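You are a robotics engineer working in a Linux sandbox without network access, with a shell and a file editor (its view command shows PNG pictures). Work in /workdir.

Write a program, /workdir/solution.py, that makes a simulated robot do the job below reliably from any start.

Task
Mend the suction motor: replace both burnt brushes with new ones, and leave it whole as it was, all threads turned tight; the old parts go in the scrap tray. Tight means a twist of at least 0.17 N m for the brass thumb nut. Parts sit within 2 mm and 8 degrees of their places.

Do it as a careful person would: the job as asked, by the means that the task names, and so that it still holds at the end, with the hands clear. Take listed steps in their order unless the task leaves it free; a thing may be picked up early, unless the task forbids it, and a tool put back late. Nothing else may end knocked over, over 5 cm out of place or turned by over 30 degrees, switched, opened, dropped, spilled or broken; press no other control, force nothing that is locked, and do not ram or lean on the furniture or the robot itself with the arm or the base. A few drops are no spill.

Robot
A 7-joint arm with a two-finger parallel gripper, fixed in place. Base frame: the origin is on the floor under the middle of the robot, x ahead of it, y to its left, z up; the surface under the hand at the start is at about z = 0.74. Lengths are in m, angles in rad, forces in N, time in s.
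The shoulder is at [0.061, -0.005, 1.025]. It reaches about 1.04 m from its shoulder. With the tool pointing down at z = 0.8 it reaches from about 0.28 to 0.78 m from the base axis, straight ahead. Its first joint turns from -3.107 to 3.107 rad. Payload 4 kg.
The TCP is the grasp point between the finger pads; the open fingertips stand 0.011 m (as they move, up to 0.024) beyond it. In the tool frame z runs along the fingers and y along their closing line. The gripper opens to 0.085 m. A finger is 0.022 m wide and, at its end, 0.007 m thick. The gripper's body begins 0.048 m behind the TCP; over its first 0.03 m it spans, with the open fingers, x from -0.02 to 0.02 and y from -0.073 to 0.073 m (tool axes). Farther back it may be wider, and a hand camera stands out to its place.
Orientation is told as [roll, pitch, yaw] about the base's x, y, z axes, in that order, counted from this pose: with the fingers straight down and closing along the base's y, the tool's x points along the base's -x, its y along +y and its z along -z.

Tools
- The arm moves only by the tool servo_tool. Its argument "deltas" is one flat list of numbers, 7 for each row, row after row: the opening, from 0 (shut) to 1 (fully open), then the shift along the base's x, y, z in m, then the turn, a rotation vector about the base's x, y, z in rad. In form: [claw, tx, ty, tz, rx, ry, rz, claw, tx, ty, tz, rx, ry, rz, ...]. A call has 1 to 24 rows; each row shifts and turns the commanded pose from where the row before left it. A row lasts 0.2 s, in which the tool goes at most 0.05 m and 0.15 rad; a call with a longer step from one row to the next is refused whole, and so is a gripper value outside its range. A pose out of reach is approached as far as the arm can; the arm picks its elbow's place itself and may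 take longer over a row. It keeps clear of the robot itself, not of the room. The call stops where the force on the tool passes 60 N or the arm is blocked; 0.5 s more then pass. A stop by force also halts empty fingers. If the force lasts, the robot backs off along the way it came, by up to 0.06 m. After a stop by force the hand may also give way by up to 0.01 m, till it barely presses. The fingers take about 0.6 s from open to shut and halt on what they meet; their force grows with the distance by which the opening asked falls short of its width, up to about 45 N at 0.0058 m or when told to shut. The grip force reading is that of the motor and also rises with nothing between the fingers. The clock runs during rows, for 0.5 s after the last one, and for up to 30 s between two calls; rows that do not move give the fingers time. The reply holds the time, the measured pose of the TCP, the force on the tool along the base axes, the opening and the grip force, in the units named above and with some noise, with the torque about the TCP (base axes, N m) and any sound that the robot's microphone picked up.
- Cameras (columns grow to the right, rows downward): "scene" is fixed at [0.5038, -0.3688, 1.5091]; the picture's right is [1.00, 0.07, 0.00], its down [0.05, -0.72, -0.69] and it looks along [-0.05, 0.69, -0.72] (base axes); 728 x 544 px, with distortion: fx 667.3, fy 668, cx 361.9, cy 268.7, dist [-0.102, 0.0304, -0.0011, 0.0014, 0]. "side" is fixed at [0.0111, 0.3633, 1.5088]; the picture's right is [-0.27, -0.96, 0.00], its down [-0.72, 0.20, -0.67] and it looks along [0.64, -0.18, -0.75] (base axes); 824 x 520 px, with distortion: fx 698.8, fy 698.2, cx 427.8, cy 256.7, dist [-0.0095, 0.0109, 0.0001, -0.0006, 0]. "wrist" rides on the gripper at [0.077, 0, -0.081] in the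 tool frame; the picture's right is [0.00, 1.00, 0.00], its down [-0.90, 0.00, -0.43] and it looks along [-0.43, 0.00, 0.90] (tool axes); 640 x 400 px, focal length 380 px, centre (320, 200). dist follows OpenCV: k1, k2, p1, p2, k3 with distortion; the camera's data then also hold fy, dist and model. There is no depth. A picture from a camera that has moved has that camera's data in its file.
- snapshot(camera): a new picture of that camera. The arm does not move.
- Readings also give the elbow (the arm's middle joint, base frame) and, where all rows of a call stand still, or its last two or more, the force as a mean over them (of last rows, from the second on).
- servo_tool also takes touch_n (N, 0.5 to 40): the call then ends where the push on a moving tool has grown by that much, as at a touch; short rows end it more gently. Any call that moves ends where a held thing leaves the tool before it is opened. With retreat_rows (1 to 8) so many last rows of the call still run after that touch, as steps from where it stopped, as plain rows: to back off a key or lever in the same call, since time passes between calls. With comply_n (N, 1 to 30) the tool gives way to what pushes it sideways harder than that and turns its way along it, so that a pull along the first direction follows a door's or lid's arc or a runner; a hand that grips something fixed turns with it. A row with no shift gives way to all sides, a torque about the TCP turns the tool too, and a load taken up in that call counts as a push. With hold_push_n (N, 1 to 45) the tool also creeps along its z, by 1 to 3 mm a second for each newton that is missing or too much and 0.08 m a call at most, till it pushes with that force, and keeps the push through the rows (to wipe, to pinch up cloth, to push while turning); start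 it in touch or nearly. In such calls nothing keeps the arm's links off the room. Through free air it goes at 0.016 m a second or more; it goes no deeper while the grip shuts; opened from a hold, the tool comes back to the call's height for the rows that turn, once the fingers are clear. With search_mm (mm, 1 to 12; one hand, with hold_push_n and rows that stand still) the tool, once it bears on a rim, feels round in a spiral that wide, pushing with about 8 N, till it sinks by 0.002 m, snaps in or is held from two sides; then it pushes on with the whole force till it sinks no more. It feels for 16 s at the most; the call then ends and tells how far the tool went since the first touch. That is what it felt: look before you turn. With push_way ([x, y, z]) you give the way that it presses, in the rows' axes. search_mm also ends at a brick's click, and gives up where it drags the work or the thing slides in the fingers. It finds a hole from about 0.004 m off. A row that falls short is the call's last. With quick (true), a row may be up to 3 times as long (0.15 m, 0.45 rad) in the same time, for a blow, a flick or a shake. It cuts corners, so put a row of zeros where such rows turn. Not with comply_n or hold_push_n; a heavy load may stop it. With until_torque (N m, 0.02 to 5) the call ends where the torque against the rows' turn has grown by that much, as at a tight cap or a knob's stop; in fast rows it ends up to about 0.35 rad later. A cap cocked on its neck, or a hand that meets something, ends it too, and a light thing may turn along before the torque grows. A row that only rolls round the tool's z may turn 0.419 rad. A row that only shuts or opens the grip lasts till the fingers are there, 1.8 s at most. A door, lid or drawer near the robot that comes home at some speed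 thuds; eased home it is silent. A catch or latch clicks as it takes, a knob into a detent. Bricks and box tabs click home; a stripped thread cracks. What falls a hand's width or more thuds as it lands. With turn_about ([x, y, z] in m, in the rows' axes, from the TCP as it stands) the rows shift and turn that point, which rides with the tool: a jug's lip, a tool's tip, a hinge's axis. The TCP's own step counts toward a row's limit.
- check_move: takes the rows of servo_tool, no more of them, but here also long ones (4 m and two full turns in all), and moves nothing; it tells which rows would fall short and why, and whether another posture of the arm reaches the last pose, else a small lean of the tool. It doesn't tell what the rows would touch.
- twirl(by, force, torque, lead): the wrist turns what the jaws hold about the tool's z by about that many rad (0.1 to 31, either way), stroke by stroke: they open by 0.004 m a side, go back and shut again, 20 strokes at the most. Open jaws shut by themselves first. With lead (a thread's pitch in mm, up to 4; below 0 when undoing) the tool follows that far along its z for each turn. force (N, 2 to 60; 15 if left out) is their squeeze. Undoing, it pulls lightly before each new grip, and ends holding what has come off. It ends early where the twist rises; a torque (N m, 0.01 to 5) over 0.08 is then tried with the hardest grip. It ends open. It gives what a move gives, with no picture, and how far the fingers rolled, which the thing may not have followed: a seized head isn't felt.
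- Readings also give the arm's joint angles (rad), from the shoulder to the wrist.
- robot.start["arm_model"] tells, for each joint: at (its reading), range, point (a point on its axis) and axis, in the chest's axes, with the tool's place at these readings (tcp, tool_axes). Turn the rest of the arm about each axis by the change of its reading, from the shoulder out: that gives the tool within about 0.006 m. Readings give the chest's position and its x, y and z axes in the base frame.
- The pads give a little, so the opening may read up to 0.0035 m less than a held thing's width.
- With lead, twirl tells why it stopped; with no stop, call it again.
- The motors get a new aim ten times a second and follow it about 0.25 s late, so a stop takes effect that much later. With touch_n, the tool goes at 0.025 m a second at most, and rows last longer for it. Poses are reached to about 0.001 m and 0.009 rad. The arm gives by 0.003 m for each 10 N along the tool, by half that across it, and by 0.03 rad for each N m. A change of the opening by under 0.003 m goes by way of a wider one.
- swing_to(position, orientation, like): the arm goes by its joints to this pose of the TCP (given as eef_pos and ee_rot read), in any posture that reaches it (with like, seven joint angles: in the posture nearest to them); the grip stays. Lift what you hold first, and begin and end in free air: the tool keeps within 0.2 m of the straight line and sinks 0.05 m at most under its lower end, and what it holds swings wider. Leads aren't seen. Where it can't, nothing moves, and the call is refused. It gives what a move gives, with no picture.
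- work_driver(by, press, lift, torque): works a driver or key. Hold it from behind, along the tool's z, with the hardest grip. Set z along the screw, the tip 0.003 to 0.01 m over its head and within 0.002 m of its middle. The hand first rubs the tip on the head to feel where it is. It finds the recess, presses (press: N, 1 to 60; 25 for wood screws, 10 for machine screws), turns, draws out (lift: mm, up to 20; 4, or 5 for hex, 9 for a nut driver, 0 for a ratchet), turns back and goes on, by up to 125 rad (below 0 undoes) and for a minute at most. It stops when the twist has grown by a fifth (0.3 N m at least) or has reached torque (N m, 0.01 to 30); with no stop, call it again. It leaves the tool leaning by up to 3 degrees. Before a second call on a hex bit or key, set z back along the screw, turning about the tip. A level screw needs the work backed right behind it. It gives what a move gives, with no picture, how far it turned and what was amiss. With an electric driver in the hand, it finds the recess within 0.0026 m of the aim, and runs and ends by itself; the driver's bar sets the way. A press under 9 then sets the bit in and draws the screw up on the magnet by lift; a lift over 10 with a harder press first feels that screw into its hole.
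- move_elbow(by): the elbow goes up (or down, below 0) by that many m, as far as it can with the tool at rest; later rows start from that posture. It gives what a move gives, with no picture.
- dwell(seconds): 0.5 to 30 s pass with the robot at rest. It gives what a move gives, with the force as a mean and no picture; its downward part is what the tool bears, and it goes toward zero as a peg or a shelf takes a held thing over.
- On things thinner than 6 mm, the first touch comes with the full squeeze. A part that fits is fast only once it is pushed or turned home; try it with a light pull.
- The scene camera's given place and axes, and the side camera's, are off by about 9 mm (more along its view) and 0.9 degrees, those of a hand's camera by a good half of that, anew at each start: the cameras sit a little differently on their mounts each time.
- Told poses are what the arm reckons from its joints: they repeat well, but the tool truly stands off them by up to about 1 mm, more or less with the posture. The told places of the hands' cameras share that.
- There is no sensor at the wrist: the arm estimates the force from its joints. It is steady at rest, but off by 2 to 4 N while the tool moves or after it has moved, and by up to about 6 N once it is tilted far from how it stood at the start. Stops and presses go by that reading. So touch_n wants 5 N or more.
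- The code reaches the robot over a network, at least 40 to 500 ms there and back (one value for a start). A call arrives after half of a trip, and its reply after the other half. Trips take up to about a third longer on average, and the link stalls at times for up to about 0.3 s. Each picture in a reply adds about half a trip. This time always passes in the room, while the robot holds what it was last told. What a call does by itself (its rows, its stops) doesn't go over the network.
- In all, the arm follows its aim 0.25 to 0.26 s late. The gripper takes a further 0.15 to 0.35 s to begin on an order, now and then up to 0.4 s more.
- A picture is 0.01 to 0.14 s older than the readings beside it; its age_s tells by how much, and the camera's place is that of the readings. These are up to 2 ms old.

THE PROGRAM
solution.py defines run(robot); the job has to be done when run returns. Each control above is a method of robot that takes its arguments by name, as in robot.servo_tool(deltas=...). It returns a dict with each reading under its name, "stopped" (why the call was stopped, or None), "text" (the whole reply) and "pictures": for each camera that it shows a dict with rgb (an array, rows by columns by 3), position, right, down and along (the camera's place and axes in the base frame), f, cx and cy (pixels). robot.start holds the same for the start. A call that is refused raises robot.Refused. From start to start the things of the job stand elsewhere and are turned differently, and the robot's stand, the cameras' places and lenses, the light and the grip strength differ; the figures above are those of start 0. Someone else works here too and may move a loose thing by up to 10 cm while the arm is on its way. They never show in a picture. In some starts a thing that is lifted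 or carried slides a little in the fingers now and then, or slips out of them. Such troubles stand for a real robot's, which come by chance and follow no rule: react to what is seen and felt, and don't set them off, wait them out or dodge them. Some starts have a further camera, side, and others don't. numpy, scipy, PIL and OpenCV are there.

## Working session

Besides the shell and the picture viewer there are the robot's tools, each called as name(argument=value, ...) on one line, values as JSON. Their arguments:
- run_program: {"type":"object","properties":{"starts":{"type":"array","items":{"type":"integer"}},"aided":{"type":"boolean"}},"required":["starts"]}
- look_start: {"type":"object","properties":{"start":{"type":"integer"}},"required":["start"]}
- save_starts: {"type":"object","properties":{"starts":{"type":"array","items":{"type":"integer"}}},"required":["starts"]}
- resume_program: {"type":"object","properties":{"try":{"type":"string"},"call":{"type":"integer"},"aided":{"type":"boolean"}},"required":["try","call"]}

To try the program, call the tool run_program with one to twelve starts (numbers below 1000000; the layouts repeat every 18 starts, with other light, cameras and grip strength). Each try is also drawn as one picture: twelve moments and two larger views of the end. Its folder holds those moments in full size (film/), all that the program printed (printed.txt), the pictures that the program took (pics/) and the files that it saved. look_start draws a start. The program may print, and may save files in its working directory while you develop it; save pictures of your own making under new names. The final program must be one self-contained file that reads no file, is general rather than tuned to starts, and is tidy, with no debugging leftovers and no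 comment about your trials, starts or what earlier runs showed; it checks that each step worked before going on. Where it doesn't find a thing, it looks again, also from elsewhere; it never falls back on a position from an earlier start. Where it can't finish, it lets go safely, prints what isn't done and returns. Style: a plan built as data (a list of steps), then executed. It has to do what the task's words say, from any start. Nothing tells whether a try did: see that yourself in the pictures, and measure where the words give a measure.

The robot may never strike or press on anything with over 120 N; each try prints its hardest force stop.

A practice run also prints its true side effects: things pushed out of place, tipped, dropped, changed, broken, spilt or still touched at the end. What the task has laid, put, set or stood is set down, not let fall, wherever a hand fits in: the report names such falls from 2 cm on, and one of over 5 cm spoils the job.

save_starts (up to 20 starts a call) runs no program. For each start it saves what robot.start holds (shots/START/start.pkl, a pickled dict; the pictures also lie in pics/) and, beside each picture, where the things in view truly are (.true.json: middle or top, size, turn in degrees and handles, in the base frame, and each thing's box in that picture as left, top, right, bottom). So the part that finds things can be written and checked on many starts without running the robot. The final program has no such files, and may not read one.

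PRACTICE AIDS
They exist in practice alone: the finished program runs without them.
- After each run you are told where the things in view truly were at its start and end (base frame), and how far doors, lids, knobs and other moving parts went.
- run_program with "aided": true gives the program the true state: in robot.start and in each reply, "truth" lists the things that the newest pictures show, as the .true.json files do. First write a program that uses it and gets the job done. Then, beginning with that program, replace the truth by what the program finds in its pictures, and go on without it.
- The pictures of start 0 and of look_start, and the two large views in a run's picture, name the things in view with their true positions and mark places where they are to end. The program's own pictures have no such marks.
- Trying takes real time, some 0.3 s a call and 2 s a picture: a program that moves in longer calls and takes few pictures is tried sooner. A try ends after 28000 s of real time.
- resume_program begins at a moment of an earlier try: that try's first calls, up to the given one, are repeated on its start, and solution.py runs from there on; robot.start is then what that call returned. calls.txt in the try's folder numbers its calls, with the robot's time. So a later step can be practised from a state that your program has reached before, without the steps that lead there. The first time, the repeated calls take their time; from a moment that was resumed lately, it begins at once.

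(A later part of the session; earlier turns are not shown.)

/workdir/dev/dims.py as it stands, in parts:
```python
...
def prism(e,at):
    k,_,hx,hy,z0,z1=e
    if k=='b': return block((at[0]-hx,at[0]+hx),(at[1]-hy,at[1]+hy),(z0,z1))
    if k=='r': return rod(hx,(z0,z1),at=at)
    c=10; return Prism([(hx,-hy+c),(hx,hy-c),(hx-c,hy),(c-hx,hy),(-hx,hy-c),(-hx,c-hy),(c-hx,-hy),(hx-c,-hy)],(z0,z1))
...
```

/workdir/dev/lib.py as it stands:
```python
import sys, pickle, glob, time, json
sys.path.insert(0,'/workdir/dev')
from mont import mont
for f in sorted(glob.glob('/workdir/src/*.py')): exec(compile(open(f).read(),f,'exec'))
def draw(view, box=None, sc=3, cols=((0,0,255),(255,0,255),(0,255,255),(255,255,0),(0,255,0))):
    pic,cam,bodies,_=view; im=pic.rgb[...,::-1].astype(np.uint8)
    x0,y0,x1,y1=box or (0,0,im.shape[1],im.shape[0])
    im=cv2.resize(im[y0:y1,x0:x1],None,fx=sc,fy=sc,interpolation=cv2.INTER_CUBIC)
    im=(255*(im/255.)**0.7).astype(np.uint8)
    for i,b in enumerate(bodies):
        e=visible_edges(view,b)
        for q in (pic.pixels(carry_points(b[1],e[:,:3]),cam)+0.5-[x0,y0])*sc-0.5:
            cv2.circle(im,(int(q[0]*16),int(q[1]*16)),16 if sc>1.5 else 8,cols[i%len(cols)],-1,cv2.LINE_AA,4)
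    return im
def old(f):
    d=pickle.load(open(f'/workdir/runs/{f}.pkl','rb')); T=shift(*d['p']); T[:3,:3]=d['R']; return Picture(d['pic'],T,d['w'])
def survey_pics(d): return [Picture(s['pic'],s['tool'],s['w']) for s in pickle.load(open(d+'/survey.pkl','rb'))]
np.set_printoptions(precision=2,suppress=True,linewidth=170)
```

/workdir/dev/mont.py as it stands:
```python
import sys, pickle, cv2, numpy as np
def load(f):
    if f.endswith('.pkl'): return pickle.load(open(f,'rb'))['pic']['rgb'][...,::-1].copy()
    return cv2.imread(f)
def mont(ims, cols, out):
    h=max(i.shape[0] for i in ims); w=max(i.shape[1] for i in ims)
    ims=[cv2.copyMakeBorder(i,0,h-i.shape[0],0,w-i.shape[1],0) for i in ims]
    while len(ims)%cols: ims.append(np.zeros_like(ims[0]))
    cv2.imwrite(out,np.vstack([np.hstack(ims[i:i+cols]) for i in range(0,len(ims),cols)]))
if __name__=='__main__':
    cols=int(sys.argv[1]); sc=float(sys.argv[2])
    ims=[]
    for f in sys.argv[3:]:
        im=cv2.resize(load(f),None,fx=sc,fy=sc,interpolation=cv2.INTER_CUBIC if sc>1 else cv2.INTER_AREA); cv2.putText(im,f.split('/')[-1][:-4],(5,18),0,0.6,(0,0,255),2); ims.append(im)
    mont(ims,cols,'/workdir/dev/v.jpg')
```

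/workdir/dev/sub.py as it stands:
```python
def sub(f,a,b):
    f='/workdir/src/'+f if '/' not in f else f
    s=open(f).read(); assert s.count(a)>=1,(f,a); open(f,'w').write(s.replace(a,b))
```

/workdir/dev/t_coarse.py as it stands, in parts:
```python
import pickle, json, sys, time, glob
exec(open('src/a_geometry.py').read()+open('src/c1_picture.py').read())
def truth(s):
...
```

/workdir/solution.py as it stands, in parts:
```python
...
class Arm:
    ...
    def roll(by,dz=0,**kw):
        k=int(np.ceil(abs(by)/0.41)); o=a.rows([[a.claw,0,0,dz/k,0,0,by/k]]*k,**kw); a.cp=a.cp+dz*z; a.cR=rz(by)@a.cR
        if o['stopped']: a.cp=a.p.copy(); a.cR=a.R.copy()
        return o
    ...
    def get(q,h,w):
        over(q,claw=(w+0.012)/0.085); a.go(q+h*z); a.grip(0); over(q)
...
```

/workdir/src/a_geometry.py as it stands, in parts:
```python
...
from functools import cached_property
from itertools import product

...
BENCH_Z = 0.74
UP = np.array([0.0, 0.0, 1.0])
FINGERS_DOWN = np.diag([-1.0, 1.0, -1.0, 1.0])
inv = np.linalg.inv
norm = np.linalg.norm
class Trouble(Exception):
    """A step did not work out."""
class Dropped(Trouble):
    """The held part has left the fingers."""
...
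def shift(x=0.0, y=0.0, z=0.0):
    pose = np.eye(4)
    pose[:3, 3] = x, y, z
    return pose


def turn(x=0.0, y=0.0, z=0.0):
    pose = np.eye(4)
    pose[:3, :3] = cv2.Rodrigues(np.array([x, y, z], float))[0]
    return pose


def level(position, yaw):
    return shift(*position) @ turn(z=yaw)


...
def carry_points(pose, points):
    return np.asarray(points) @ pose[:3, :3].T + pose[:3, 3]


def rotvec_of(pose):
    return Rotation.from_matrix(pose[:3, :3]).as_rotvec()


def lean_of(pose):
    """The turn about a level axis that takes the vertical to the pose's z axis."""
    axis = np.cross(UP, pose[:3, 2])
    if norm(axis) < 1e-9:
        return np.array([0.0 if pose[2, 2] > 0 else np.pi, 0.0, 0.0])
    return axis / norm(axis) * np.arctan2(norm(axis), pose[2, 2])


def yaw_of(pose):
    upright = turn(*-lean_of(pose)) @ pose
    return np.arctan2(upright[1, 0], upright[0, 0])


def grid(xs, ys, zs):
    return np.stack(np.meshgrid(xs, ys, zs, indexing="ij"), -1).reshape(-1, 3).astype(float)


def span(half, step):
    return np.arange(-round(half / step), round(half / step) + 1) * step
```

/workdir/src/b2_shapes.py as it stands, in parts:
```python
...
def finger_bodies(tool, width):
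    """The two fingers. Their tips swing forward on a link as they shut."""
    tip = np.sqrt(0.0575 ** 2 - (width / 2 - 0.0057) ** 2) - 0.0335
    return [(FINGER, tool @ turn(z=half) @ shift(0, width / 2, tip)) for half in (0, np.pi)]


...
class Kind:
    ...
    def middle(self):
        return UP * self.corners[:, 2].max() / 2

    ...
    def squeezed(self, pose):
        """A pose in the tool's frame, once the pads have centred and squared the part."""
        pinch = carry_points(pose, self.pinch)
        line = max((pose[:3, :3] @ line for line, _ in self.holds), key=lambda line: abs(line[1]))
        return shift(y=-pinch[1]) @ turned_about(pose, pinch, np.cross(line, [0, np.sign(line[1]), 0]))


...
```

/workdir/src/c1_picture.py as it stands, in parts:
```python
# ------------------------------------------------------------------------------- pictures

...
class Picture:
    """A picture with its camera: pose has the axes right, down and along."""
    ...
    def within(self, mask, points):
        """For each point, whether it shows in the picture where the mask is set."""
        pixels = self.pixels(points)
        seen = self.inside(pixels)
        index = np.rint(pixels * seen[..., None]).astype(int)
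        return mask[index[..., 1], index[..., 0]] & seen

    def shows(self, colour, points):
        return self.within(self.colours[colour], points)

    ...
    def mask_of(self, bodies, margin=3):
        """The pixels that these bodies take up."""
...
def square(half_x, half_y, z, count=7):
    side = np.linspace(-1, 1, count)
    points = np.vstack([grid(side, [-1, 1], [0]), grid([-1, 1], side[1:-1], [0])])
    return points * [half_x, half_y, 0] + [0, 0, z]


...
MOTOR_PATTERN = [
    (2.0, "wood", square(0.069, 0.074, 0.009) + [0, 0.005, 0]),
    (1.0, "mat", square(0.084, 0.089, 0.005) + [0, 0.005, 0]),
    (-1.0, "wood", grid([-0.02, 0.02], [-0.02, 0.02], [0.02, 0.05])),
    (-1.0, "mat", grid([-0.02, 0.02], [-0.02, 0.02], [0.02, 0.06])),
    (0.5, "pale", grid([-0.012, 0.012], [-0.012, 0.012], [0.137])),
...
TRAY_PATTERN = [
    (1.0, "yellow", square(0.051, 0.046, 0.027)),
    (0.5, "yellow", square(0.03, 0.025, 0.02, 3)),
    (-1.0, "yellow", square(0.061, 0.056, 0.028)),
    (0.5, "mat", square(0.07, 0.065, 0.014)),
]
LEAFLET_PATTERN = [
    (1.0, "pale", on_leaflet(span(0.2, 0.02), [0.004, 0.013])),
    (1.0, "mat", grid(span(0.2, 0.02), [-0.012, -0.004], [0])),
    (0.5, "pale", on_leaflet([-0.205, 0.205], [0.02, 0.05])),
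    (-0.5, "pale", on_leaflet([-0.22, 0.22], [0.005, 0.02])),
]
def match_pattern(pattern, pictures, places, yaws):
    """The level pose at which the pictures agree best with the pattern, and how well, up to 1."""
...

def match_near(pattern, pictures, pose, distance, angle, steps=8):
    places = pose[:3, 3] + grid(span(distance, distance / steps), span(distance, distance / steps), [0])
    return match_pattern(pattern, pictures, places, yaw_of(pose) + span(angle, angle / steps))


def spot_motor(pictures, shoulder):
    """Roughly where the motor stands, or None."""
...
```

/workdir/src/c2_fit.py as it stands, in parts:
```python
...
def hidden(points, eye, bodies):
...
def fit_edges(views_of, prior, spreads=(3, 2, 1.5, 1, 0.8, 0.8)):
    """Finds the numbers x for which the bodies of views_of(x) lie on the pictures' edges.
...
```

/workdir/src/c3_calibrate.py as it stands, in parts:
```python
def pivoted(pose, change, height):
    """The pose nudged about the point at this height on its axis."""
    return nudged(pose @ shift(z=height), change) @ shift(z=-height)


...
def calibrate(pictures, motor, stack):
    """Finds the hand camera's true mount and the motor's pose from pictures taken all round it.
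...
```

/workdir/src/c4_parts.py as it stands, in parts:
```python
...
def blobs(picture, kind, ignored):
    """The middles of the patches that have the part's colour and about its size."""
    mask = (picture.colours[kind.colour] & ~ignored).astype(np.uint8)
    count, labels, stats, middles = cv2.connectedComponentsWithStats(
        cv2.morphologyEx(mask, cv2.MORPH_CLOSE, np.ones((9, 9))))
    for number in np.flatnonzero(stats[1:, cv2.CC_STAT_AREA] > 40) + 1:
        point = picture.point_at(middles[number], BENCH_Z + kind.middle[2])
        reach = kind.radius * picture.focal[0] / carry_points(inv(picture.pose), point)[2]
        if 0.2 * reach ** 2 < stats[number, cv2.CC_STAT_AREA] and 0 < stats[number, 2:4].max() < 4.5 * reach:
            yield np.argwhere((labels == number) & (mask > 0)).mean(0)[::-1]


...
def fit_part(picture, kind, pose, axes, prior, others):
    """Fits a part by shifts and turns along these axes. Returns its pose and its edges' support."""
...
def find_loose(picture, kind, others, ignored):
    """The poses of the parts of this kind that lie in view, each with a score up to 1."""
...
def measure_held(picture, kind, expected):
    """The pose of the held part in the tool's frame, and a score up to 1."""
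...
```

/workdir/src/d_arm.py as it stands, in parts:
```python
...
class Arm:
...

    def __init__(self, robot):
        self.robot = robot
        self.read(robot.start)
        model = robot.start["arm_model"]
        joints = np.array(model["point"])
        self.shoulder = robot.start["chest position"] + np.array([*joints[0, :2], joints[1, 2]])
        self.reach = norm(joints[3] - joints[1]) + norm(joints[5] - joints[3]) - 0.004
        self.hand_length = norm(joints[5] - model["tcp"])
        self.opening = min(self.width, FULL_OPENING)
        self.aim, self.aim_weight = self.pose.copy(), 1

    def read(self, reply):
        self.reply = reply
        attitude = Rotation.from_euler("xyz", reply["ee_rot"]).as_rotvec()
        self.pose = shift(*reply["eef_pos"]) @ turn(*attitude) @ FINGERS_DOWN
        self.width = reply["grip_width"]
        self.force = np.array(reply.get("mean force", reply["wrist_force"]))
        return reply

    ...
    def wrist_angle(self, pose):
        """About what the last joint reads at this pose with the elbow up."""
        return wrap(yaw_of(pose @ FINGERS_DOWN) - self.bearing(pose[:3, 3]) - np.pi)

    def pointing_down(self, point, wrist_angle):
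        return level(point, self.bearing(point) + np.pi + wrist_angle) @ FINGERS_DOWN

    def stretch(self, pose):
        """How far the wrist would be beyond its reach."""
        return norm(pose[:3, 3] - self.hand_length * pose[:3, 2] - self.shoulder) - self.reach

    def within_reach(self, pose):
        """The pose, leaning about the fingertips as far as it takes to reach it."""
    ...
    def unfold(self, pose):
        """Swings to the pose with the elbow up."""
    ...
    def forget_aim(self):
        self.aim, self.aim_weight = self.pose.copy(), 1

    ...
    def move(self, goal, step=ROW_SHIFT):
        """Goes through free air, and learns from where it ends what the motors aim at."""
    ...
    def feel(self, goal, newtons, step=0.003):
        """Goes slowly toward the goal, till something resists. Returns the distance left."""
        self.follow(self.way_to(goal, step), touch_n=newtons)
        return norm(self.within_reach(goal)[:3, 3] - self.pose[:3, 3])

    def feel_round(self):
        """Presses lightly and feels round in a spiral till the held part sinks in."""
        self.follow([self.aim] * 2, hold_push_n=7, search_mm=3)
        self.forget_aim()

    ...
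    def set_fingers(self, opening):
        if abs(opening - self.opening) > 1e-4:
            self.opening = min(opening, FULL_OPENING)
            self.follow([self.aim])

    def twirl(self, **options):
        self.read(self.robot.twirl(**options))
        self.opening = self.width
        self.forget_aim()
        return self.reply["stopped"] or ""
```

```bash
cd /workdir; python3 - <<'E'
exec(open('dev/sub.py').read())
sub('c4_parts.py','''        if 0.2 * reach ** 2 < stats[number, cv2.CC_STAT_AREA] and 0 < stats[number, 2:4].max() < 4.5 * reach:
            yield''','''        around = point + square(kind.radius + 0.012, kind.radius + 0.012, 0)
        on_mat = picture.shows("mat", around).sum() > 0.55 * picture.within(~ignored, around).sum()
        if on_mat and stats[number, cv2.CC_STAT_AREA] > 0.2 * reach ** 2 and stats[number, 2:4].max() < 4.5 * reach:
            yield''')
sub('c4_parts.py','''patches that have the part's colour''','''patches on the mat that have the part's colour''')
sub('c4_parts.py','count, labels, stats, middles','_, labels, stats, middles')
s=open('src/c3_calibrate.py').read().rstrip()+'''


def measure_motor(picture, board, motor, stack, others):
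    """The motor's pose as this picture shows it, and its edges' support. It has play in its cradle."""
    def moved(pose, x):
        return pivoted(motor, x[:6], 0.11) @ inv(motor) @ pose

    def views_of(x):
        bodies = [(prisms, moved(motor @ seat, x)) for prisms, seat in stack]
        return [(picture, picture.pose, bodies + [(BOARD, moved(board @ level((*x[6:8], 0), x[8]), x))], others)]
    x, support = fit_edges(views_of, [0.002, 0.002, 0.0007, 0.002, 0.002, 0.02, 0.001, 0.001, 0.02],
                           (4, 3, 2, 1.5, 1, 0.8))
    height = carry_points(moved(motor, x), 0.11 * UP)
    return level(height - 0.11 * UP, yaw_of(moved(motor, x))), support[0][0]


'''
open('src/c3_calibrate.py','w').write(s)
E
cat > src/e_bench.py <<'E'
# ---------------------------------------------------------------------------------- bench

CELL = 0.006
PLENTY_OF_ROOM = 0.012


@dataclass(eq=False)
class Part:
    kind: Kind
    seat: np.ndarray         # in the motor's frame
    place: str = "motor"     # or "bench", "hand", "tray"
    pose: np.ndarray = None  # in the base frame; in the tool's frame while it is in the hand


class Bench:
    """What is known of where things are."""

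    def __init__(self, motor):
        self.board = self.motor = motor
        self.leaflet = self.tray = None
        self.parts = {"fan": Part(FAN, shift(z=0.131)), "bracket": Part(BRACKET, shift(z=0.111))}
        for number, side in ((1, turn()), (2, turn(z=np.pi))):
            self.parts[f"nut {number}"] = Part(NUT, side @ shift(y=-0.046, z=0.116))
            self.parts[f"burnt brush {number}"] = Part(OLD_BRUSH, side @ shift(x=0.0333, z=0.094))
            self.parts[f"new brush {number}"] = Part(NEW_BRUSH, side @ shift(x=0.0333, z=0.094), "bench")
        side = span(0.42, CELL)
        self.cells = (motor[:3, 3] + grid(side, side, [0])).reshape(len(side), len(side), 3)
        self.bare = np.zeros(self.cells.shape[:2], bool)

    def at(self, place, but=None):
        return [part for part in self.parts.values() if part.place == place and part is not but]

    def stack(self, but=None):
        """The motor and what is fitted to it, in its own frame."""
        return [(MOTOR, shift())] + [(part.kind.prisms, part.seat) for part in self.at("motor", but)]

    def fixtures(self, but=None):
        bodies = [(BOARD, self.board)] + [(prisms, self.motor @ seat) for prisms, seat in self.stack(but)]
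        if self.leaflet is not None:
            bodies.append((LEAFLET, self.leaflet @ turn(x=-LEAFLET_LEAN)))
        if self.tray is not None:
            bodies.append((TRAY, self.tray))
        return bodies

    def loose(self, but=None):
        return [(part.kind.prisms, part.pose) for part in self.at("bench", but) if part.pose is not None]

    def hand_in(self, picture):
        return picture.fingers + [(part.kind.prisms, picture.tool @ part.pose) for part in self.at("hand")]

    def clearance(self, tool, opening, but=None):
        """How near the hand comes to anything, up to PLENTY_OF_ROOM."""
        hand = np.vstack([carry_points(pose, prism.skin)
                          for prisms, pose in [(PALM, tool)] + finger_bodies(tool, opening) for prism in prisms])
        nearest = min(carry_points(tool, prism.corners)[:, 2].min() for prism in PALM) - BENCH_Z
        for prisms, pose in self.fixtures(but) + self.loose(but):
            points = carry_points(inv(pose), hand)
            corners = np.vstack([prism.corners for prism in prisms])
            points = points[np.all((points > corners.min(0) - PLENTY_OF_ROOM)
                                   & (points < corners.max(0) + PLENTY_OF_ROOM), 1)]
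            nearest = min(nearest, *(prism.distance(points).min(initial=PLENTY_OF_ROOM) for prism in prisms))
        return nearest

    def note_bare_mat(self, picture):
        in_view = picture.within(~picture.mask_of(self.fixtures() + self.hand_in(picture), 8), self.cells)
        self.bare[in_view] = picture.shows("mat", self.cells[in_view])

    def free_spots(self, kind, shoulder):
        """Places with room for a part and the fingers, the handiest first."""
        _, labels, stats, _ = cv2.connectedComponentsWithStats(self.bare.astype(np.uint8), connectivity=4)
        from_motor = norm(self.cells - self.motor[:3, 3], axis=2)
        mat = np.isin(labels, labels[self.bare & (from_motor < 0.13)])
        room = cv2.distanceTransform(mat.astype(np.uint8), cv2.DIST_L2, 5) * CELL - kind.radius
        from_arm = abs(norm(self.cells[..., :2] - shoulder[:2], axis=2) - 0.5)
        cost = from_motor + 8 * np.maximum(0.033 - room, 0) + 3 * np.maximum(from_arm - 0.14, 0)
        cost[(room < 0.012) | (from_arm > 0.2)] = np.inf
        while np.isfinite(cost.min()):
            spot = self.cells[np.unravel_index(cost.argmin(), cost.shape)]
            cost[norm(self.cells - spot, axis=2) < 0.015] = np.inf
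            yield spot


E
cat > src/f_grasp.py <<'E'
# --------------------------------------------------------------------------------- grasps

SPARE_OPENING = 0.012
WRIST_LIMIT = 2.75
PITCH_RANGE = np.radians([-50, 35])
PITCHES = np.radians([0, -12, 12, -25, 25, -37, 35, -50])
LEANS = np.radians([0, -6, 6, -12, 12])


def is_upright(pose):
    return pose[2, 2] > 0.98


def pitched(yaw, pitch, lean=0.0):
    return turn(z=yaw) @ turn(x=lean) @ turn(y=pitch) @ FINGERS_DOWN


def righting_pitch(held):
    """The pitch of the hand that brings a held part nearest to upright, and the tilt that is left."""
    pitches = np.linspace(*PITCH_RANGE, 171)
    upright = np.sin(pitches) * held[0, 2] - np.cos(pitches) * held[2, 2]
    return pitches[upright.argmax()], np.arccos(min(upright.max(), 1))


def seating_pose(arm, motor, part, held):
    """The tool's pose at which the part, held like this, is in its seat."""
    seat = motor @ part.seat
    tools = [seat @ turn(z=2 * np.pi * k / part.kind.spins) @ inv(held) for k in range(part.kind.spins)]
    in_line = [tool for tool in tools if abs(tool[:3, 1] @ motor[:3, 1]) > 0.96] or tools
    tool = arm.within_reach(min(in_line, key=lambda tool: abs(arm.wrist_angle(tool))))
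    return shift(*(seat - tool @ held)[:3, 3]) @ tool


def fit_to_seat(arm, motor, part, held):
    """Whether the part can be put in its seat the way it is held."""
    kind, tool = part.kind, seating_pose(arm, motor, part, held)
    off = carry_points(held, kind.pinch) - carry_points(inv(kind.grip), kind.pinch)
    return (held[2, 2] < -np.cos(0.1) and abs(off[0]) < 0.004 and abs(off[2]) < 0.003
            and abs(tool[:3, 1] @ motor[:3, 1]) > 0.96 and abs(arm.wrist_angle(tool)) < WRIST_LIMIT)


def grasps_on(arm, part):
    """All the tool's poses, each with the width gripped, that could take the part off the bench."""
    kind, pinch = part.kind, carry_points(part.pose, part.kind.pinch)
    floor = carry_points(part.pose, kind.corners)[:, 2].min()
    lowest = floor + (kind.tip_height if is_upright(part.pose) else 0.003)
    for (line, width), half, pitch, lean in product(kind.holds, (-np.pi / 2, np.pi / 2), PITCHES, LEANS):
        line = part.pose[:3, :3] @ line
        if abs(line[2]) < 0.2:
            tool = arm.within_reach(shift(*pinch) @ pitched(np.arctan2(line[1], line[0]) + half, pitch, lean)
                                    @ shift(z=0.006 - TIP_DEPTH))
            tips = carry_points(tool, TIP_CORNERS)[:, 2].min() - abs(tool[2, 1]) * width / 2
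            tool = shift(z=max(lowest - tips, 0)) @ tool
            if abs(arm.wrist_angle(tool)) < WRIST_LIMIT and abs(tool[2, 1]) < 0.23:
                yield tool, width


def choose_grasp(arm, bench, part, failed):
    """The plainest grasp that has room, if possible one with which the part can go straight in."""
    options = []
    for tool, width in grasps_on(arm, part):
        held = part.kind.squeezed(inv(tool) @ part.pose)
        cost = (4 * righting_pitch(held)[1] + norm(lean_of(tool @ FINGERS_DOWN)) + 2 * abs(tool[2, 1])
                + 0.6 * (not fit_to_seat(arm, bench.motor, part, held))
                + 0.05 * abs(arm.wrist_angle(tool)) + 0.08 * norm(rotvec_of(tool @ inv(arm.pose)))
                - 10 * width * (not is_upright(part.pose))
                + sum(norm((tool - other)[:3] * [1, 1, 1, 20]) < 0.2 for other in failed))
        options.append((cost, tool, width))
    best = (np.inf, None, None)
    for cost, tool, width in sorted(options, key=lambda option: option[0]):
        if cost >= best[0]:
            break
        room = bench.clearance(tool, width + SPARE_OPENING, part)
        eye = (tool @ CAMERA_MOUNT)[:3, 3] + 0.04 * UP
        cost += 100 * (PLENTY_OF_ROOM - room)
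        cost += 2 * hidden(carry_points(part.pose, part.kind.corners), eye, bench.fixtures()).mean()
        if room > 0.002 and cost < best[0]:
            best = (cost, tool, width)
    if best[1] is None:
        raise Trouble("there is no room for the hand round the part")
    return best[1:]


def choose_parking(arm, bench, part):
    """The tool's pose that sets the held part down on a free spot, as upright as it can be."""
    kind, pitch = part.kind, righting_pitch(part.pose)[0]
    for spot in bench.free_spots(kind, arm.shoulder):
        for wrist in sorted([-2.1, -1.6, -1.1, -0.6, 0.6, 1.1, 1.6, 2.1],
                            key=lambda angle: abs(angle - arm.wrist_angle(arm.pose))):
            tool = pitched(arm.bearing(spot) + np.pi + wrist, pitch)
            lowest = min(carry_points(tool @ part.pose, kind.corners)[:, 2].min(),
                         carry_points(tool, TIP_CORNERS)[:, 2].min() - 0.001)
            tool = shift(*spot - [*carry_points(tool @ part.pose, kind.middle)[:2], lowest]) @ tool
            if arm.stretch(tool) < 0 and bench.clearance(tool, arm.width + SPARE_OPENING) > 0.01:
                return tool
    raise Trouble("there is no free spot on the bench")


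E
cat > src/g_eyes.py <<'E'
# -------------------------------------------------------------------------------- looking

TRAVEL_Z = BENCH_Z + 0.22
LIKELY, SURE = 0.5, 0.66


class Looker:
    """Carries the hand camera about and keeps what is known of the bench up to date."""

    def __init__(self, robot):
        self.robot, self.arm = robot, Arm(robot)
        self.bench = self.mount = None

    def rise(self, height=TRAVEL_Z):
        if self.arm.aim[2, 3] < height - 0.005:
            self.arm.move(shift(z=height - self.arm.aim[2, 3]) @ self.arm.aim)

    def go_over(self, tool):
        """Goes to above this pose, high enough to clear the motor."""
        self.rise()
        self.arm.move(shift(z=max(TRAVEL_Z - tool[2, 3], 0)) @ tool)

    def hover(self, tool, height):
        miss = inv(self.arm.within_reach(shift(z=self.arm.aim[2, 3] - tool[2, 3]) @ tool)) @ self.arm.aim
        if norm(miss[:3, 3]) > 0.008 or norm(rotvec_of(miss)) > 0.1:
            self.go_over(tool)
        self.arm.move(shift(z=height) @ tool)

    def snapshot(self, camera):
        return self.robot.snapshot(camera=camera)["pictures"][camera]

    def look(self):
        picture = Picture(self.snapshot("wrist"), self.arm.pose, self.arm.width)
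        if self.mount is not None:
            picture.pose = picture.tool @ self.mount
            self.bench.note_bare_mat(picture)
        return picture

    def look_round(self, near):
        """Pictures from above one place after another, beginning nearest to this point."""
        places = self.bench.motor[:3, 3] + grid(span(0.3, 0.15), span(0.3, 0.15), [0])
        places = places[abs(norm(places[:, :2] - self.arm.shoulder[:2], axis=1) - 0.55) < 0.22]
        for place in sorted(places, key=lambda place: norm(place - near)):
            self.go_over(self.arm.pointing_down(place + 0.3 * UP, 0))
            yield self.look()

    def spot_board(self):
        """Where the board is, from the fixed cameras or else from a sweep of the hand camera."""
        arm = self.arm
        fixed = [name for name in self.robot.start["pictures"] if name != "wrist"]
        yield spot_motor([Picture(self.snapshot(name)) for name in fixed], arm.shoulder)
        for bearing in (0, 0.6, -0.6, 1.2, -1.2):
            place = arm.shoulder + [0.5 * np.cos(bearing), 0.5 * np.sin(bearing), 0.1]
            arm.unfold(arm.pointing_down(place, 0))
            yield spot_motor([self.look()], arm.shoulder)

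    def survey(self):
        """Finds the motor, the leaflet and the tray, and calibrates the hand camera on the motor."""
        arm, self.mount = self.arm, None
        for rough in self.spot_board():
            if rough is not None:
                arm.unfold(arm.pointing_down(rough[:3, 3] + 0.31 * UP, 0) @ shift(x=0.02))
                pictures = [self.look()]
                motor, _ = match_near(MOTOR_PATTERN, pictures, rough, 0.05, np.pi, turns=24)
                motor, score = match_near(MOTOR_PATTERN, pictures, motor, 0.008, 0.12)
                if score > 0.65:
                    break
        else:
            raise Trouble("the motor is not to be seen")
        for half, height, back in ((0, 0.3, 0.04), (0, 0.2, 0.005), (np.pi, 0.2, 0.005), (np.pi, 0.3, 0.04)):
            tool = motor @ turn(z=half) @ shift(z=height) @ FINGERS_DOWN
            wrist = np.clip(arm.wrist_angle(tool), -WRIST_LIMIT, WRIST_LIMIT)
            arm.move(arm.pointing_down(tool[:3, 3], wrist) @ shift(x=back))
            pictures.append(self.look())
        mount, motor, support = calibrate(pictures, motor, Bench(motor).stack() + [(BOARD, shift())])
        if support < 0.5:
            raise Trouble("the motor does not look as it should")
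        self.mount, self.bench = mount, Bench(motor)
        for picture in pictures:
            picture.pose = picture.tool @ mount
        leaflet, _ = match_near(LEAFLET_PATTERN, pictures, motor @ shift(y=0.18), 0.1, 0.1, 20, 2)
        self.bench.leaflet, _ = match_near(LEAFLET_PATTERN, pictures, leaflet, 0.01, 0.05)
        self.find_tray(pictures)
        for picture in pictures:
            self.bench.note_bare_mat(picture)

    def find_tray(self, pictures):
        """Finds the tray in these pictures, or else by looking round."""
        bench = self.bench
        places = bench.cells[::2, ::2].reshape(-1, 3)
        near = bench.motor if bench.tray is None else bench.tray
        for picture in chain(pictures, self.look_round(near[:3, 3])):
            likely = places[picture.shows("yellow", places[:, None] + TRAY_PATTERN[1][2]).mean(1) > 0.4]
            if len(likely):
                tray, _ = match_pattern(TRAY_PATTERN, [picture], likely, np.arange(18) * np.pi / 18)
                tray, score = match_near(TRAY_PATTERN, [picture], tray, 0.01, 0.15)
                if score > 0.75:
                    bench.tray = tray
                    return
        raise Trouble("the scrap tray is not to be seen")

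    def see_motor(self, picture):
        bench = self.bench
        motor, support = measure_motor(picture, bench.board, bench.motor, bench.stack(), bench.hand_in(picture))
        if support < 0.3:
            raise Trouble("the motor is not where it was")
        bench.motor = shift(z=BENCH_Z - motor[2, 3]) @ motor
        return motor

    def see_held(self, part, picture):
        if self.arm.width < 0.008:
            raise Dropped("the fingers are empty")
        if part.kind is not OLD_BRUSH:
            part.pose, _ = measure_held(picture, part.kind, part.pose)

    def see_loose(self, part, picture):
        """Looks for the part on the bench in this picture. Returns how sure the find is, up to 1."""
        bench, kind = self.bench, part.kind
        others = bench.fixtures() + picture.fingers
        taken = [carry_points(other.pose, other.kind.middle) for other in bench.at("bench", part)
                 if other.pose is not None and other.kind is kind]
        found = [(score, pose) for score, pose in find_loose(picture, kind, others, picture.mask_of(others, 1))
                 if score > LIKELY and all(norm(carry_points(pose, kind.middle) - at) > 0.012 for at in taken)]
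        if not found:
            return 0.0
        near = picture.tool if part.pose is None else part.pose
        score, part.pose = max(found, key=lambda item: item[0] - 3 * norm((item[1] - near)[:2, 3]))
        return score

    def find(self, part):
        """Finds a part that lies on the bench: where it was last seen, or else anywhere."""
        near = self.bench.motor[:3, 3] if part.pose is None else part.pose[:3, 3]
        wrist = np.clip(self.arm.wrist_angle(self.arm.aim), -1.6, 1.6)
        self.go_over(self.arm.pointing_down([*near[:2], TRAVEL_Z + 0.08 * (part.pose is None)], wrist))
        for picture in chain([self.look()], self.look_round(near)):
            score = self.see_loose(part, picture)
            if LIKELY < score < SURE:
                away = part.pose[:3, 3] - self.bench.motor[:3, 3]
                tool = level(part.pose[:3, 3], np.arctan2(-away[1], -away[0])) @ FINGERS_DOWN
                self.go_over(self.arm.pointing_down(tool[:3, 3], np.clip(self.arm.wrist_angle(tool), -2, 2)))
                score = self.see_loose(part, self.look())
            if score >= SURE:
                return
        raise Trouble("the part is not to be seen")

    def seat_error(self, part, pictures):
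        """How far the part is from its seat, in metres and in radians, and its edges' support."""
        kind, bench = part.kind, self.bench
        seats = [self.see_motor(picture) @ part.seat for picture in pictures]

        def views_of(x):
            return [(picture, picture.pose, [(kind.prisms, pivoted(seat, x, kind.middle[2]))],
                     picture.fingers + bench.fixtures(part)) for picture, seat in zip(pictures, seats)]
        x, support = fit_edges(views_of, [0.001, 0.001, 0.002, 0.03, 0.03, 0.03 * (kind.spins != ROUND)],
                               (4, 3, 2, 1.5, 1, 0.8))
        return norm(x[:3]), norm(x[3:]), np.mean(support)


E
cat > src/h_job.py <<'E'
# ------------------------------------------------------------------------------- handling

THREAD_PITCH = 0.001
STROKE = 5.0
TIGHTENING_TORQUE = 0.25


class Mechanic(Looker):
    """The things that the hand does. Each public step can be begun again after trouble."""

    def grip(self, part, tool, width, pose):
        """Lowers the open fingers round the part, which is at this pose, and shuts them."""
        arm = self.arm
        over = carry_points(pose, part.kind.corners)[:, 2].max() - carry_points(tool, TIP_CORNERS)[:, 2].min()
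        arm.move(shift(z=over + 0.004) @ tool)
        if arm.feel(tool, 8, 0.005) > 0.003:
            raise Trouble("the fingers met something on their way down")
        arm.set_fingers(0)
        if abs(arm.width - width) > 0.003:
            arm.set_fingers(width + SPARE_OPENING)
            raise Trouble("the fingers did not shut on the part")

    def take(self, part, pose):
        part.place, part.pose = "hand", part.kind.squeezed(inv(self.arm.pose) @ pose)

    def let_go(self, part, place, spare=SPARE_OPENING):
        part.place, part.pose = place, self.arm.pose @ part.pose
        self.arm.set_fingers(self.arm.width + spare)

    def pick_up(self, part):
        """Takes a part off the bench. The last look at it is from just above."""
        arm = self.arm
        self.find(part)
        tool, width = choose_grasp(arm, self.bench, part, self.failed_grasps)
        for _ in range(4):
            arm.set_fingers(width + SPARE_OPENING)
            self.hover(tool, 0.045)
            if self.see_loose(part, self.look()) < SURE:
                raise Trouble("the part is no longer where it was")
            before, (tool, width) = tool, choose_grasp(arm, self.bench, part, self.failed_grasps)
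            if norm((tool - before)[:3, 3]) < 0.008 and norm(rotvec_of(tool @ inv(before))) < 0.1:
                break
        else:
            raise Trouble("the part does not stay in one place")
        self.failed_grasps.append(tool)
        self.grip(part, tool, width, part.pose)
        self.failed_grasps.clear()
        self.take(part, part.pose)
        arm.move(shift(z=0.02) @ arm.aim, 0.01)
        self.see_held(part, self.look())

    def set_down(self, part, tool, place, spare=SPARE_OPENING):
        self.hover(tool, 0.012)
        if self.arm.feel(shift(z=-0.002) @ tool, 6, 0.002) > 0.009:
            raise Trouble("something is in the way where the part should go")
        self.let_go(part, place, spare)
        self.arm.move(shift(z=0.045) @ self.arm.aim, 0.02)

    def park(self, part):
        """Sets the held part down on a spot that a look from above shows to be free."""
        tool = None
        for _ in range(4):
            before, tool = tool, choose_parking(self.arm, self.bench, part)
            if before is not None and norm((tool - before)[:2, 3]) < 0.03:
                break
            self.go_over(tool)
            self.see_held(part, self.look())
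        self.set_down(part, tool, "bench")
        if self.see_loose(part, self.look()) < SURE:
            raise Trouble("the part is not where it was set down")

    def stroke(self, part, seat, way):
        """One turn of the wrist on a nut: down its thread if way is 1, up if it is -1."""
        arm = self.arm
        arm.set_fingers(part.kind.width + 0.008)
        arm.roll(arm.wrist_angle(arm.aim) - way * STROKE / 2)
        off = (seat[:3, 3] - carry_points(arm.pose @ inv(part.kind.grip), part.kind.pinch))[:2]
        if norm(off) > 0.0012:
            arm.forget_aim()
            arm.move(shift(*off) @ arm.aim)
        arm.set_fingers(part.kind.width - 0.008)
        if abs(arm.width - part.kind.width) > 0.003:
            raise Trouble("the nut is not between the fingers")
        arm.roll(way * STROKE, way * STROKE * THREAD_PITCH / (2 * np.pi))

    def undo(self, part, seat):
        """Turns a nut up its thread till a light pull brings it along."""
        arm = self.arm
        for count in range(1, 17):
            self.stroke(part, seat, -1)
            if count * STROKE / (2 * np.pi) > part.kind.thread / THREAD_PITCH + 0.5:
                before = arm.aim
                if arm.feel(shift(z=0.007) @ before, 7, 0.001) < 0.002 and not arm.reply["stopped"]:
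                    return
                arm.move(before)
        raise Trouble("the nut does not come off")

    def tighten(self, part, seat):
        """Runs a nut down, turns it firmly home and checks that it then resists the torque."""
        arm = self.arm
        height = (arm.pose @ inv(part.kind.grip))[2, 3] - seat[2, 3]
        for _ in range(int(min(height, part.kind.thread) / THREAD_PITCH * 2 * np.pi / STROKE)):
            self.stroke(part, seat, 1)
        turned_home = False
        for _ in range(8):
            arm.set_fingers(part.kind.width + 0.008)
            arm.roll(arm.wrist_angle(arm.aim) - 1.5)
            resists = "torque" in arm.twirl(by=8, force=30, torque=TIGHTENING_TORQUE, lead=1000 * THREAD_PITCH)
            if resists and turned_home and abs(arm.reply["fingers rolled"]) < 1.0:
                return
            turned_home = resists
            if resists:
                arm.set_fingers(part.kind.width + 0.008)
                arm.roll(arm.wrist_angle(arm.aim) - 1.5)
                arm.set_fingers(0)
                arm.roll(1.6, step=0.08)
        raise Trouble("the nut does not get tight")

    def take_out(self, part):
        """Takes a part off the motor."""
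        arm, kind = self.arm, part.kind
        self.rise()
        arm.set_fingers(kind.width + SPARE_OPENING)
        self.hover(seating_pose(arm, self.bench.motor, part, inv(kind.grip)), 0.035)
        motor = self.see_motor(self.look())
        seat = motor @ part.seat
        self.grip(part, seating_pose(arm, motor, part, inv(kind.grip)), kind.width, seat)
        if kind.thread:
            self.undo(part, seat)
        self.take(part, arm.pose @ inv(kind.grip) if kind.thread else seat)
        before = arm.aim
        if arm.feel(shift(z=kind.travel + 0.003) @ before, 13, 0.002) > 0.003:
            arm.move(before)
            self.let_go(part, "motor")
            raise Trouble("the part does not come off")
        self.see_held(part, self.look())

    def fetch(self, part):
        if part.place == "motor":
            self.take_out(part)
        elif part.place != "hand":
            self.pick_up(part)

    def put_in(self, part):
        """Lowers the held part onto its seat, by sight and then by touch."""
        arm, kind = self.arm, part.kind
        for _ in range(3):
            self.hover(seating_pose(arm, self.bench.motor, part, part.pose), kind.travel + 0.012)
            picture = self.look()
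            self.see_held(part, picture)
            motor = self.see_motor(picture)
            if not fit_to_seat(arm, motor, part, part.pose):
                raise Trouble("the part has shifted in the fingers")
            tool = seating_pose(arm, motor, part, part.pose)
            goal = shift(z=kind.thread - 0.002) @ tool
            arm.move(shift(z=kind.travel + 0.003) @ tool)
            arm.feel(goal, 9, 0.002)
            if arm.pose[2, 3] - tool[2, 3] > kind.thread + 0.002:
                arm.feel_round()
                arm.feel(shift(z=goal[2, 3] - arm.aim[2, 3]) @ arm.aim, 12, 0.002)
            if arm.pose[2, 3] - tool[2, 3] < kind.thread + 0.002:
                return motor @ part.seat
        self.park(part)
        raise Trouble("the part does not go in")

    def remove(self, part):
        """Takes a part off and keeps it on the bench."""
        self.fetch(part)
        self.park(part)

    def scrap(self, part):
        """Takes a part off and lays it in the emptier half of the tray."""
        arm, bench = self.arm, self.bench
        self.fetch(part)
        self.go_over(arm.pointing_down(bench.tray[:3, 3], 0) @ shift(x=0.02))
        picture = self.look()
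        self.find_tray([picture])
        slots = [bench.tray @ turn(z=half) @ shift(x=0.017, z=TRAY_FLOOR) @ turn(z=np.pi / 2) for half in (0, np.pi)]
        outline = part.kind.prisms[0].skin
        slot = max(slots, key=lambda slot: picture.shows("yellow", carry_points(slot, outline)).mean())
        tool = min((arm.within_reach(slot @ turn(z=half) @ part.kind.grip) for half in (0, np.pi)),
                   key=lambda tool: abs(arm.wrist_angle(tool)))
        self.set_down(part, tool, "tray", 0.009)
        if self.look().shows("dark", carry_points(part.pose, outline)).mean() < 0.3:
            raise Trouble("the part is not to be seen in the tray")

    def fit(self, part):
        """Puts a part in its place on the motor and makes it fast."""
        arm = self.arm
        self.fetch(part)
        for _ in range(4):
            if fit_to_seat(arm, self.bench.motor, part, part.pose):
                break
            self.park(part)
            self.pick_up(part)
        seat = self.put_in(part)
        self.let_go(part, "motor")
        if part.kind.thread:
            self.tighten(part, seat)
            arm.set_fingers(part.kind.width + SPARE_OPENING)
        arm.move(shift(z=0.015) @ arm.aim)
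        pictures = [self.look()]
        self.rise()
        distance, angle, support = self.seat_error(part, pictures + [self.look()])
        if distance > 0.002 or angle > np.radians(8) or support < 0.4:
            raise Trouble("the part does not sit in its place")

    def stand_clear(self):
        self.rise(TRAVEL_Z + 0.1)

    def recover(self, trouble):
        """Brings the hand, and what is known of it, to a state from which a step can begin."""
        held = self.bench.at("hand") if self.bench else []
        if held and (isinstance(trouble, Dropped) or self.arm.width < 0.008):
            self.let_go(held[0], "bench", held[0].kind.width + SPARE_OPENING - self.arm.width)
        elif not held and self.arm.opening < self.arm.width - 0.002:
            self.arm.set_fingers(self.arm.width + SPARE_OPENING)

    def give_up(self):
        for part in self.bench.at("hand") if self.bench else []:
            self.park(part)
        self.stand_clear()


# ----------------------------------------------------------------------------------- plan

@dataclass
class Step:
    words: str
    action: Callable
    part: str = None


PLAN = [
    Step("find the motor and the scrap tray", Mechanic.survey),
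    Step("pull the fan off", Mechanic.remove, "fan"),
    Step("undo the first thumb nut", Mechanic.remove, "nut 1"),
    Step("undo the second thumb nut", Mechanic.remove, "nut 2"),
    Step("lift the end bracket off", Mechanic.remove, "bracket"),
    Step("lay the first burnt brush in the scrap tray", Mechanic.scrap, "burnt brush 1"),
    Step("lay the second burnt brush in the scrap tray", Mechanic.scrap, "burnt brush 2"),
    Step("fit the first new brush, its carbon toward the shaft", Mechanic.fit, "new brush 1"),
    Step("fit the second new brush, its carbon toward the shaft", Mechanic.fit, "new brush 2"),
    Step("put the end bracket back", Mechanic.fit, "bracket"),
    Step("screw the first thumb nut tight", Mechanic.fit, "nut 1"),
    Step("screw the second thumb nut tight", Mechanic.fit, "nut 2"),
    Step("push the fan home", Mechanic.fit, "fan"),
    Step("take the hand clear", Mechanic.stand_clear),
]
ATTEMPTS = 6


def carry_out(mechanic, step):
    """Tries a step till it works. Tells whether it did."""
    trouble = None
    for _ in range(ATTEMPTS):
        try:
            if trouble:
                mechanic.recover(trouble)
            step.action(mechanic, *[mechanic.bench.parts[step.part]] if step.part else [])
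            return True
        except (Trouble, mechanic.robot.Refused) as error:
            trouble = error
            print(f"Trouble with '{step.words}': {trouble}")
    return False


def run(robot):
    mechanic = Mechanic(robot)
    for index, step in enumerate(PLAN):
        if not carry_out(mechanic, step):
            carry_out(mechanic, Step("let go safely", Mechanic.give_up))
            print("Not done:", "; ".join(left.words for left in PLAN[index:-1]))
            return
    print("Done: both brushes are replaced and the motor is whole again.")
E
python3 - <<'E'
exec(open('dev/sub.py').read())
sub('a_geometry.py','from itertools import product','from itertools import chain, product\nfrom typing import Callable')
sub('c1_picture.py','def match_near(pattern, pictures, pose, distance, angle, steps=8):','def match_near(pattern, pictures, pose, distance, angle, steps=8, turns=6):')
sub('c1_picture.py','span(angle, angle / steps)','span(angle, angle / turns)')
sub('h_job.py','''    def grip(self, part, tool''','''    def __init__(self, robot):
        super().__init__(robot)
        self.failed_grasps = []

    def grip(self, part, tool''')
E
cat > dev/shim.py <<'E'


# ---- development shim
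import pickle, sys, time, traceback
_LOG, _PICS, _TXT = [], [], []
_STOP = None
def _f(v):
    if isinstance(v, np.ndarray) and v.shape == (4, 4):
        q = v @ FINGERS_DOWN if v[2, 2] < -0.3 else v
        return '<%.1f %.1f %.1f y%.1f l%.1f,%.1f%s>' % (*v[:3, 3] * 1000, np.degrees(yaw_of(q)), *np.degrees(lean_of(q))[:2], 'v' * (q is not v))
    if isinstance(v, (tuple, list)): return ' '.join(_f(x) for x in v)
    if isinstance(v, (float, np.floating)): return '%.4f' % v if abs(v) < 0.1 else '%.2f' % v
    if isinstance(v, Part): return v.name
    return str(v) if isinstance(v, (int, str, bool, np.bool_)) else ''
def _say(s): _TXT.append('%6.1f %s' % (_LOG[-1][2].get('t', 0) if _LOG else 0, s))
def _trace(owner, name, after=None):
    fn = owner[name] if isinstance(owner, dict) else getattr(owner, name)
    def g(*a, **k):
        t = time.process_time(); r = fn(*a, **k); t = time.process_time() - t
        _say(f'{name} {after(*a) if after else ""} -> {_f(r)}' + (f' cpu{t:.1f}' if t > 1.5 else '')); return r
    owner.__setitem__(name, g) if isinstance(owner, dict) else setattr(owner, name, g)
for _n in ('calibrate', 'measure_motor', 'measure_held', 'choose_grasp', 'choose_parking', 'find_loose'): _trace(globals(), _n)
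_trace(Looker, 'seat_error'); _trace(Looker, 'find_tray', lambda s, *a: _f([s.bench.tray, inv(s.bench.motor) @ s.bench.leaflet]))
_H = lambda a: _f(a.pose) + ' ' + ' '.join(l[:50] for l in a.reply['text'].splitlines() if l.startswith(('heard', 'stopped', 'fingers rolled')))
_trace(Arm, 'feel', lambda s, g, *a: _f(g) + _H(s)); _trace(Arm, 'feel_round', _H); _trace(Arm, 'twirl', lambda s: _H(s) + str(s.reply['stopped']))
_look = Looker.look
def _look2(s):
    p = _look(s); b = s.bench; who = [f.name for f in traceback.extract_stack()[-4:-1]]
    st = dict(mount=s.mount, tool=p.tool, w=s.arm.width, who=who, call=_R.n, t=s.arm.reply['t'])
    if b: st.update(board=b.board, motor=b.motor, tray=b.tray, leaflet=b.leaflet, bare=b.bare.copy(), parts={n: (q.place, q.pose) for n, q in b.parts.items()})
    _PICS[-1].update(st); _say(f'pic#{len(_PICS) - 1} call {_R.n} {who[-1]} w={s.arm.width * 1000:.1f} elbow {s.arm.reply["elbow"][2]:.2f}'); return p
Looker.look = _look2
_carry = carry_out
def carry_out(m, step):
    if m.bench:
        for n, q in m.bench.parts.items(): q.name = n
    _say('== ' + step.words)
    if _STOP and _STOP in step.words: raise SystemExit
    return _carry(m, step)
_print = print
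def print(*a): _say('!! ' + ' '.join(map(str, a))); _print(int(_LOG[-1][2].get('t', 0)) if _LOG else 0, *a)
class _R:
    n = 0
    def __init__(s, r): s.r, s.start, s.Refused = r, r.start, r.Refused
    def __getattr__(s, name):
        def g(**k):
            _R.n += 1; o = getattr(s.r, name)(**k)
            if name == 'snapshot': _PICS.append(dict(pic=o['pictures'][k['camera']], truth=o.get('truth')))
            else:
                _LOG.append((name, k, {a: b for a, b in o.items() if a not in ('pictures', 'truth')}, _R.n))
                for l in o['text'].splitlines():
                    if l.startswith('heard') or 'left the tool' in l or 'out of reach' in l: _say(f'   call {_R.n} {o.get("eef_pos")} {l[:90]}')
                if o.get('t', 0) > 1900: raise SystemExit
            return o
        return g
_run = run
def run(robot):
    try: _run(_R(robot))
    except SystemExit: _print('cut short')
    except Exception: _print(traceback.format_exc()[-900:]); _say(traceback.format_exc())
    for p in _PICS: p['pic'] = dict(p['pic'], rgb=cv2.imencode('.png', np.asarray(p['pic']['rgb'], np.uint8))[1])
    pickle.dump(dict(log=_LOG, pics=_PICS, start={k: v for k, v in robot.start.items() if k != 'pictures'}), open('log.pkl', 'wb'))
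    open('trace.txt', 'w').write('\n'.join(_TXT) + '\n')
E
cat > dev/build.sh <<'E'
#!/bin/bash
# build.sh [dev [stop-words]]
cd /workdir; cat src/*.py > solution.py
if [ "$1" = dev ]; then cat dev/shim.py >> solution.py; [ -n "$2" ] && echo "_STOP = '$2'" >> solution.py; fi
python3 -c "import solution" && wc -l solution.py
E
chmod +x dev/build.sh; dev/build.sh dev; python3 -m pyflakes solution.py 2>&1 | head
```

```text
1499 solution.py
python3.13: No module named pyflakes
```

```bash
cd /workdir; cat > dev/t6.py <<'E'
exec(open('/workdir/dev/lib.py').read())
ims=[]
class R:
    def __init__(s,st): s.start=pickle.load(open(f'shots/{st}/start.pkl','rb'))
for d in sorted(glob.glob('runs/012*')):
    s=d.split('start')[1]; m=Mechanic(R(s)); P=survey_pics(d); it=iter(P)
    m.look=lambda:next(it); m.snapshot=lambda c:m.robot.start['pictures'][c]; m.arm.unfold=m.arm.move=lambda *a:None
    t=time.time(); m.survey(); b=m.bench; f=lambda T:f'{T[:2,3]*1000} {np.degrees(yaw_of(T)):.1f}'
    print(s,f'{time.time()-t:.0f}s',f(b.motor),'tray',f(b.tray),'leaf',f(inv(b.motor)@b.leaflet),match_near(LEAFLET_PATTERN,P,b.leaflet,.001,.001,1,1)[1].round(2))
    im=np.dstack([b.bare*120]*3).astype(np.uint8)
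    for n in ('fan','nut 1','nut 2','bracket','new brush 1'):
        q=b.parts[n]; q.place='hand'; q.pose=inv(q.kind.grip); m.arm.width=q.kind.width; T=choose_parking(m.arm,b,q); q.place='bench'; q.pose=T@q.pose
        c=np.min([p.distance(carry_points(inv(q.pose),b.cells)*[1,1,0]+[0,0,p.middle[2]]) for p in q.kind.prisms],0)<0.002; b.bare[c]=False; im[c]=(0,0,255)
    for pr,T in b.fixtures(): im[np.min([p.distance(carry_points(inv(T),b.cells+.005*UP)) for p in pr],0)<0,1]=200
    ims.append(cv2.resize(im[::-1,::-1],None,fx=2.5,fy=2.5,interpolation=0))
mont(ims,3,'dev/v.jpg')
MT=np.load('dev/MT0.npy'); m=Mechanic(R(0)); m.bench=b=Bench(level((0.5355,0.2385,.74),np.radians(-45)))
for n,q in b.parts.items(): q.place='motor' if 'new' in n else 'tray'
for f in ('009_start0/new0_done','009_start0/new1_done','009_start0/new1_held'):
    p=old(f); p.pose=p.tool@MT; M,su=measure_motor(p,b.board,b.motor,b.stack()[:1],p.fingers)
    print(f,M[:3,3]*1000,round(su,2),*[(np.round((inv(M)@r[0])[:3,3]*1000,2),round(r[1],2)) for n in '12' for r in [fit_part(p,NEW_BRUSH,M@b.parts['new brush '+n].seat,M,[.002,.001,0,0,0,.02],p.fingers+[(MOTOR,M)])]])
E
python3 dev/t6.py
cat > dev/t7.py <<'E'
exec(open('/workdir/dev/lib.py').read())
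class R:
    def __init__(s,st): s.start=pickle.load(open(f'shots/{st}/start.pkl','rb'))
for s in range(18):
    T={(t['name'],tuple(t.get('centre',t.get('top')))):t for f in glob.glob(f'shots/{s}/pics/*.true.json') for t in json.load(open(f))['things']}.values()
    g=lambda n:[t for t in T if t['name']==n]; a=Arm(R(s))
    b=Bench(level((*g('white cooling fan')[0]['centre'][:2],.74),np.radians(g('suction motor')[0]['yaw']))); b.leaflet=b.motor@shift(y=.135)
    if g('scrap'): b.tray=level((*g('scrap')[0]['top'][:2],.74),np.radians(g('scrap')[0]['yaw']))
    for n,q in b.parts.items(): q.place='bench' if 'new' in n else 'tray'
    o=[]
    for i,t in enumerate(g('blue carbon brush')): b.parts[f'new brush {i+1}'].pose=level((*t['centre'][:2],.74),np.radians(t['yaw']))@shift(.002)
    for i,t in enumerate(g('blue carbon brush')):
        q=b.parts[f'new brush {i+1}']; a.pose=a.pointing_down(q.pose[:3,3],0); t0=time.time()
        try:
            tool,w=choose_grasp(a,b,q,[]); o.append(f'w{w*1000:.0f} pitch{np.degrees(np.arcsin(tool[2,0])):.0f} lean{np.degrees(np.arcsin(tool[2,1])):.0f} room{b.clearance(tool,w+.012,q)*1000:.0f} q{a.wrist_angle(tool):.1f} {"direct" if fit_to_seat(a,b.motor,q,q.kind.squeezed(inv(tool)@q.pose)) else "RELAY"} {time.time()-t0:.1f}s')
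        except Trouble as e: o.append(str(e))
    print(s,' | '.join(o))
E
python3 dev/t7.py
```

```text
0 5s [534.95 237.62] -44.9 tray [704.2  151.62] 134.3 leaf [-28.37 144.71] -0.0 0.57
11 5s [ 497.18 -109.76] -89.8 tray [ 549.68 -289.76] 91.4 leaf [-28.92 131.35] -1.9 0.62
14 5s [641.   344.47] -44.9 tray [718.   240.22] 41.4 leaf [ -7.12 148.19] -0.5 0.58
2 5s [ 496.75 -159.85] -90.0 tray [ 549.25 -339.85] 88.6 leaf [  0.02 147.5 ] 0.0 0.57
3 5s [534.83 379.94] -44.7 tray [700.83 289.69] 137.1 leaf [ -8.16 142.04] -0.5 0.5
4 5s [210.06 497.06] -0.2 tray [393.81 552.56] 177.2 leaf [ 20.14 136.31] -1.9 0.53
009_start0/new0_done [535.43 237.31 739.6 ] 0.78 (array([32.73, -0.57, 94.  ]), np.float64(0.53)) (array([-33.15,   0.09,  94.  ]), np.float64(0.85))
009_start0/new1_done [535.37 238.03 739.42] 0.82 (array([33.75,  0.29, 94.  ]), np.float64(0.85)) (array([-33.11,   0.27,  94.  ]), np.float64(0.92))
009_start0/new1_held [535.34 237.71 739.09] 0.84 (array([32.37, -0.3 , 94.  ]), np.float64(0.57)) (array([-33.21,   0.18,  94.  ]), np.float64(0.89))
0 w14 pitch0 lean12 room12 q1.0 direct 0.1s | w14 pitch0 lean6 room2 q0.9 direct 0.5s
1 w14 pitch12 lean0 room12 q-0.3 RELAY 0.1s | w36 pitch-12 lean6 room11 q0.8 RELAY 0.3s
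2 w14 pitch0 lean0 room12 q0.7 direct 0.1s | w14 pitch0 lean0 room12 q2.0 direct 0.1sTraceback (most recent call last):
  File "/workdir/dev/t7.py", line 7, in <module>
    b=Bench(level((*g('white cooling fan')[0]['centre'][:2],.74),np.radians(g('suction motor')[0]['yaw']))); b.leaflet=b.motor@shift(y=.135)
                                                                            ~~~~~~~~~~~~~~~~~~^^^
IndexError: list index out of range
```

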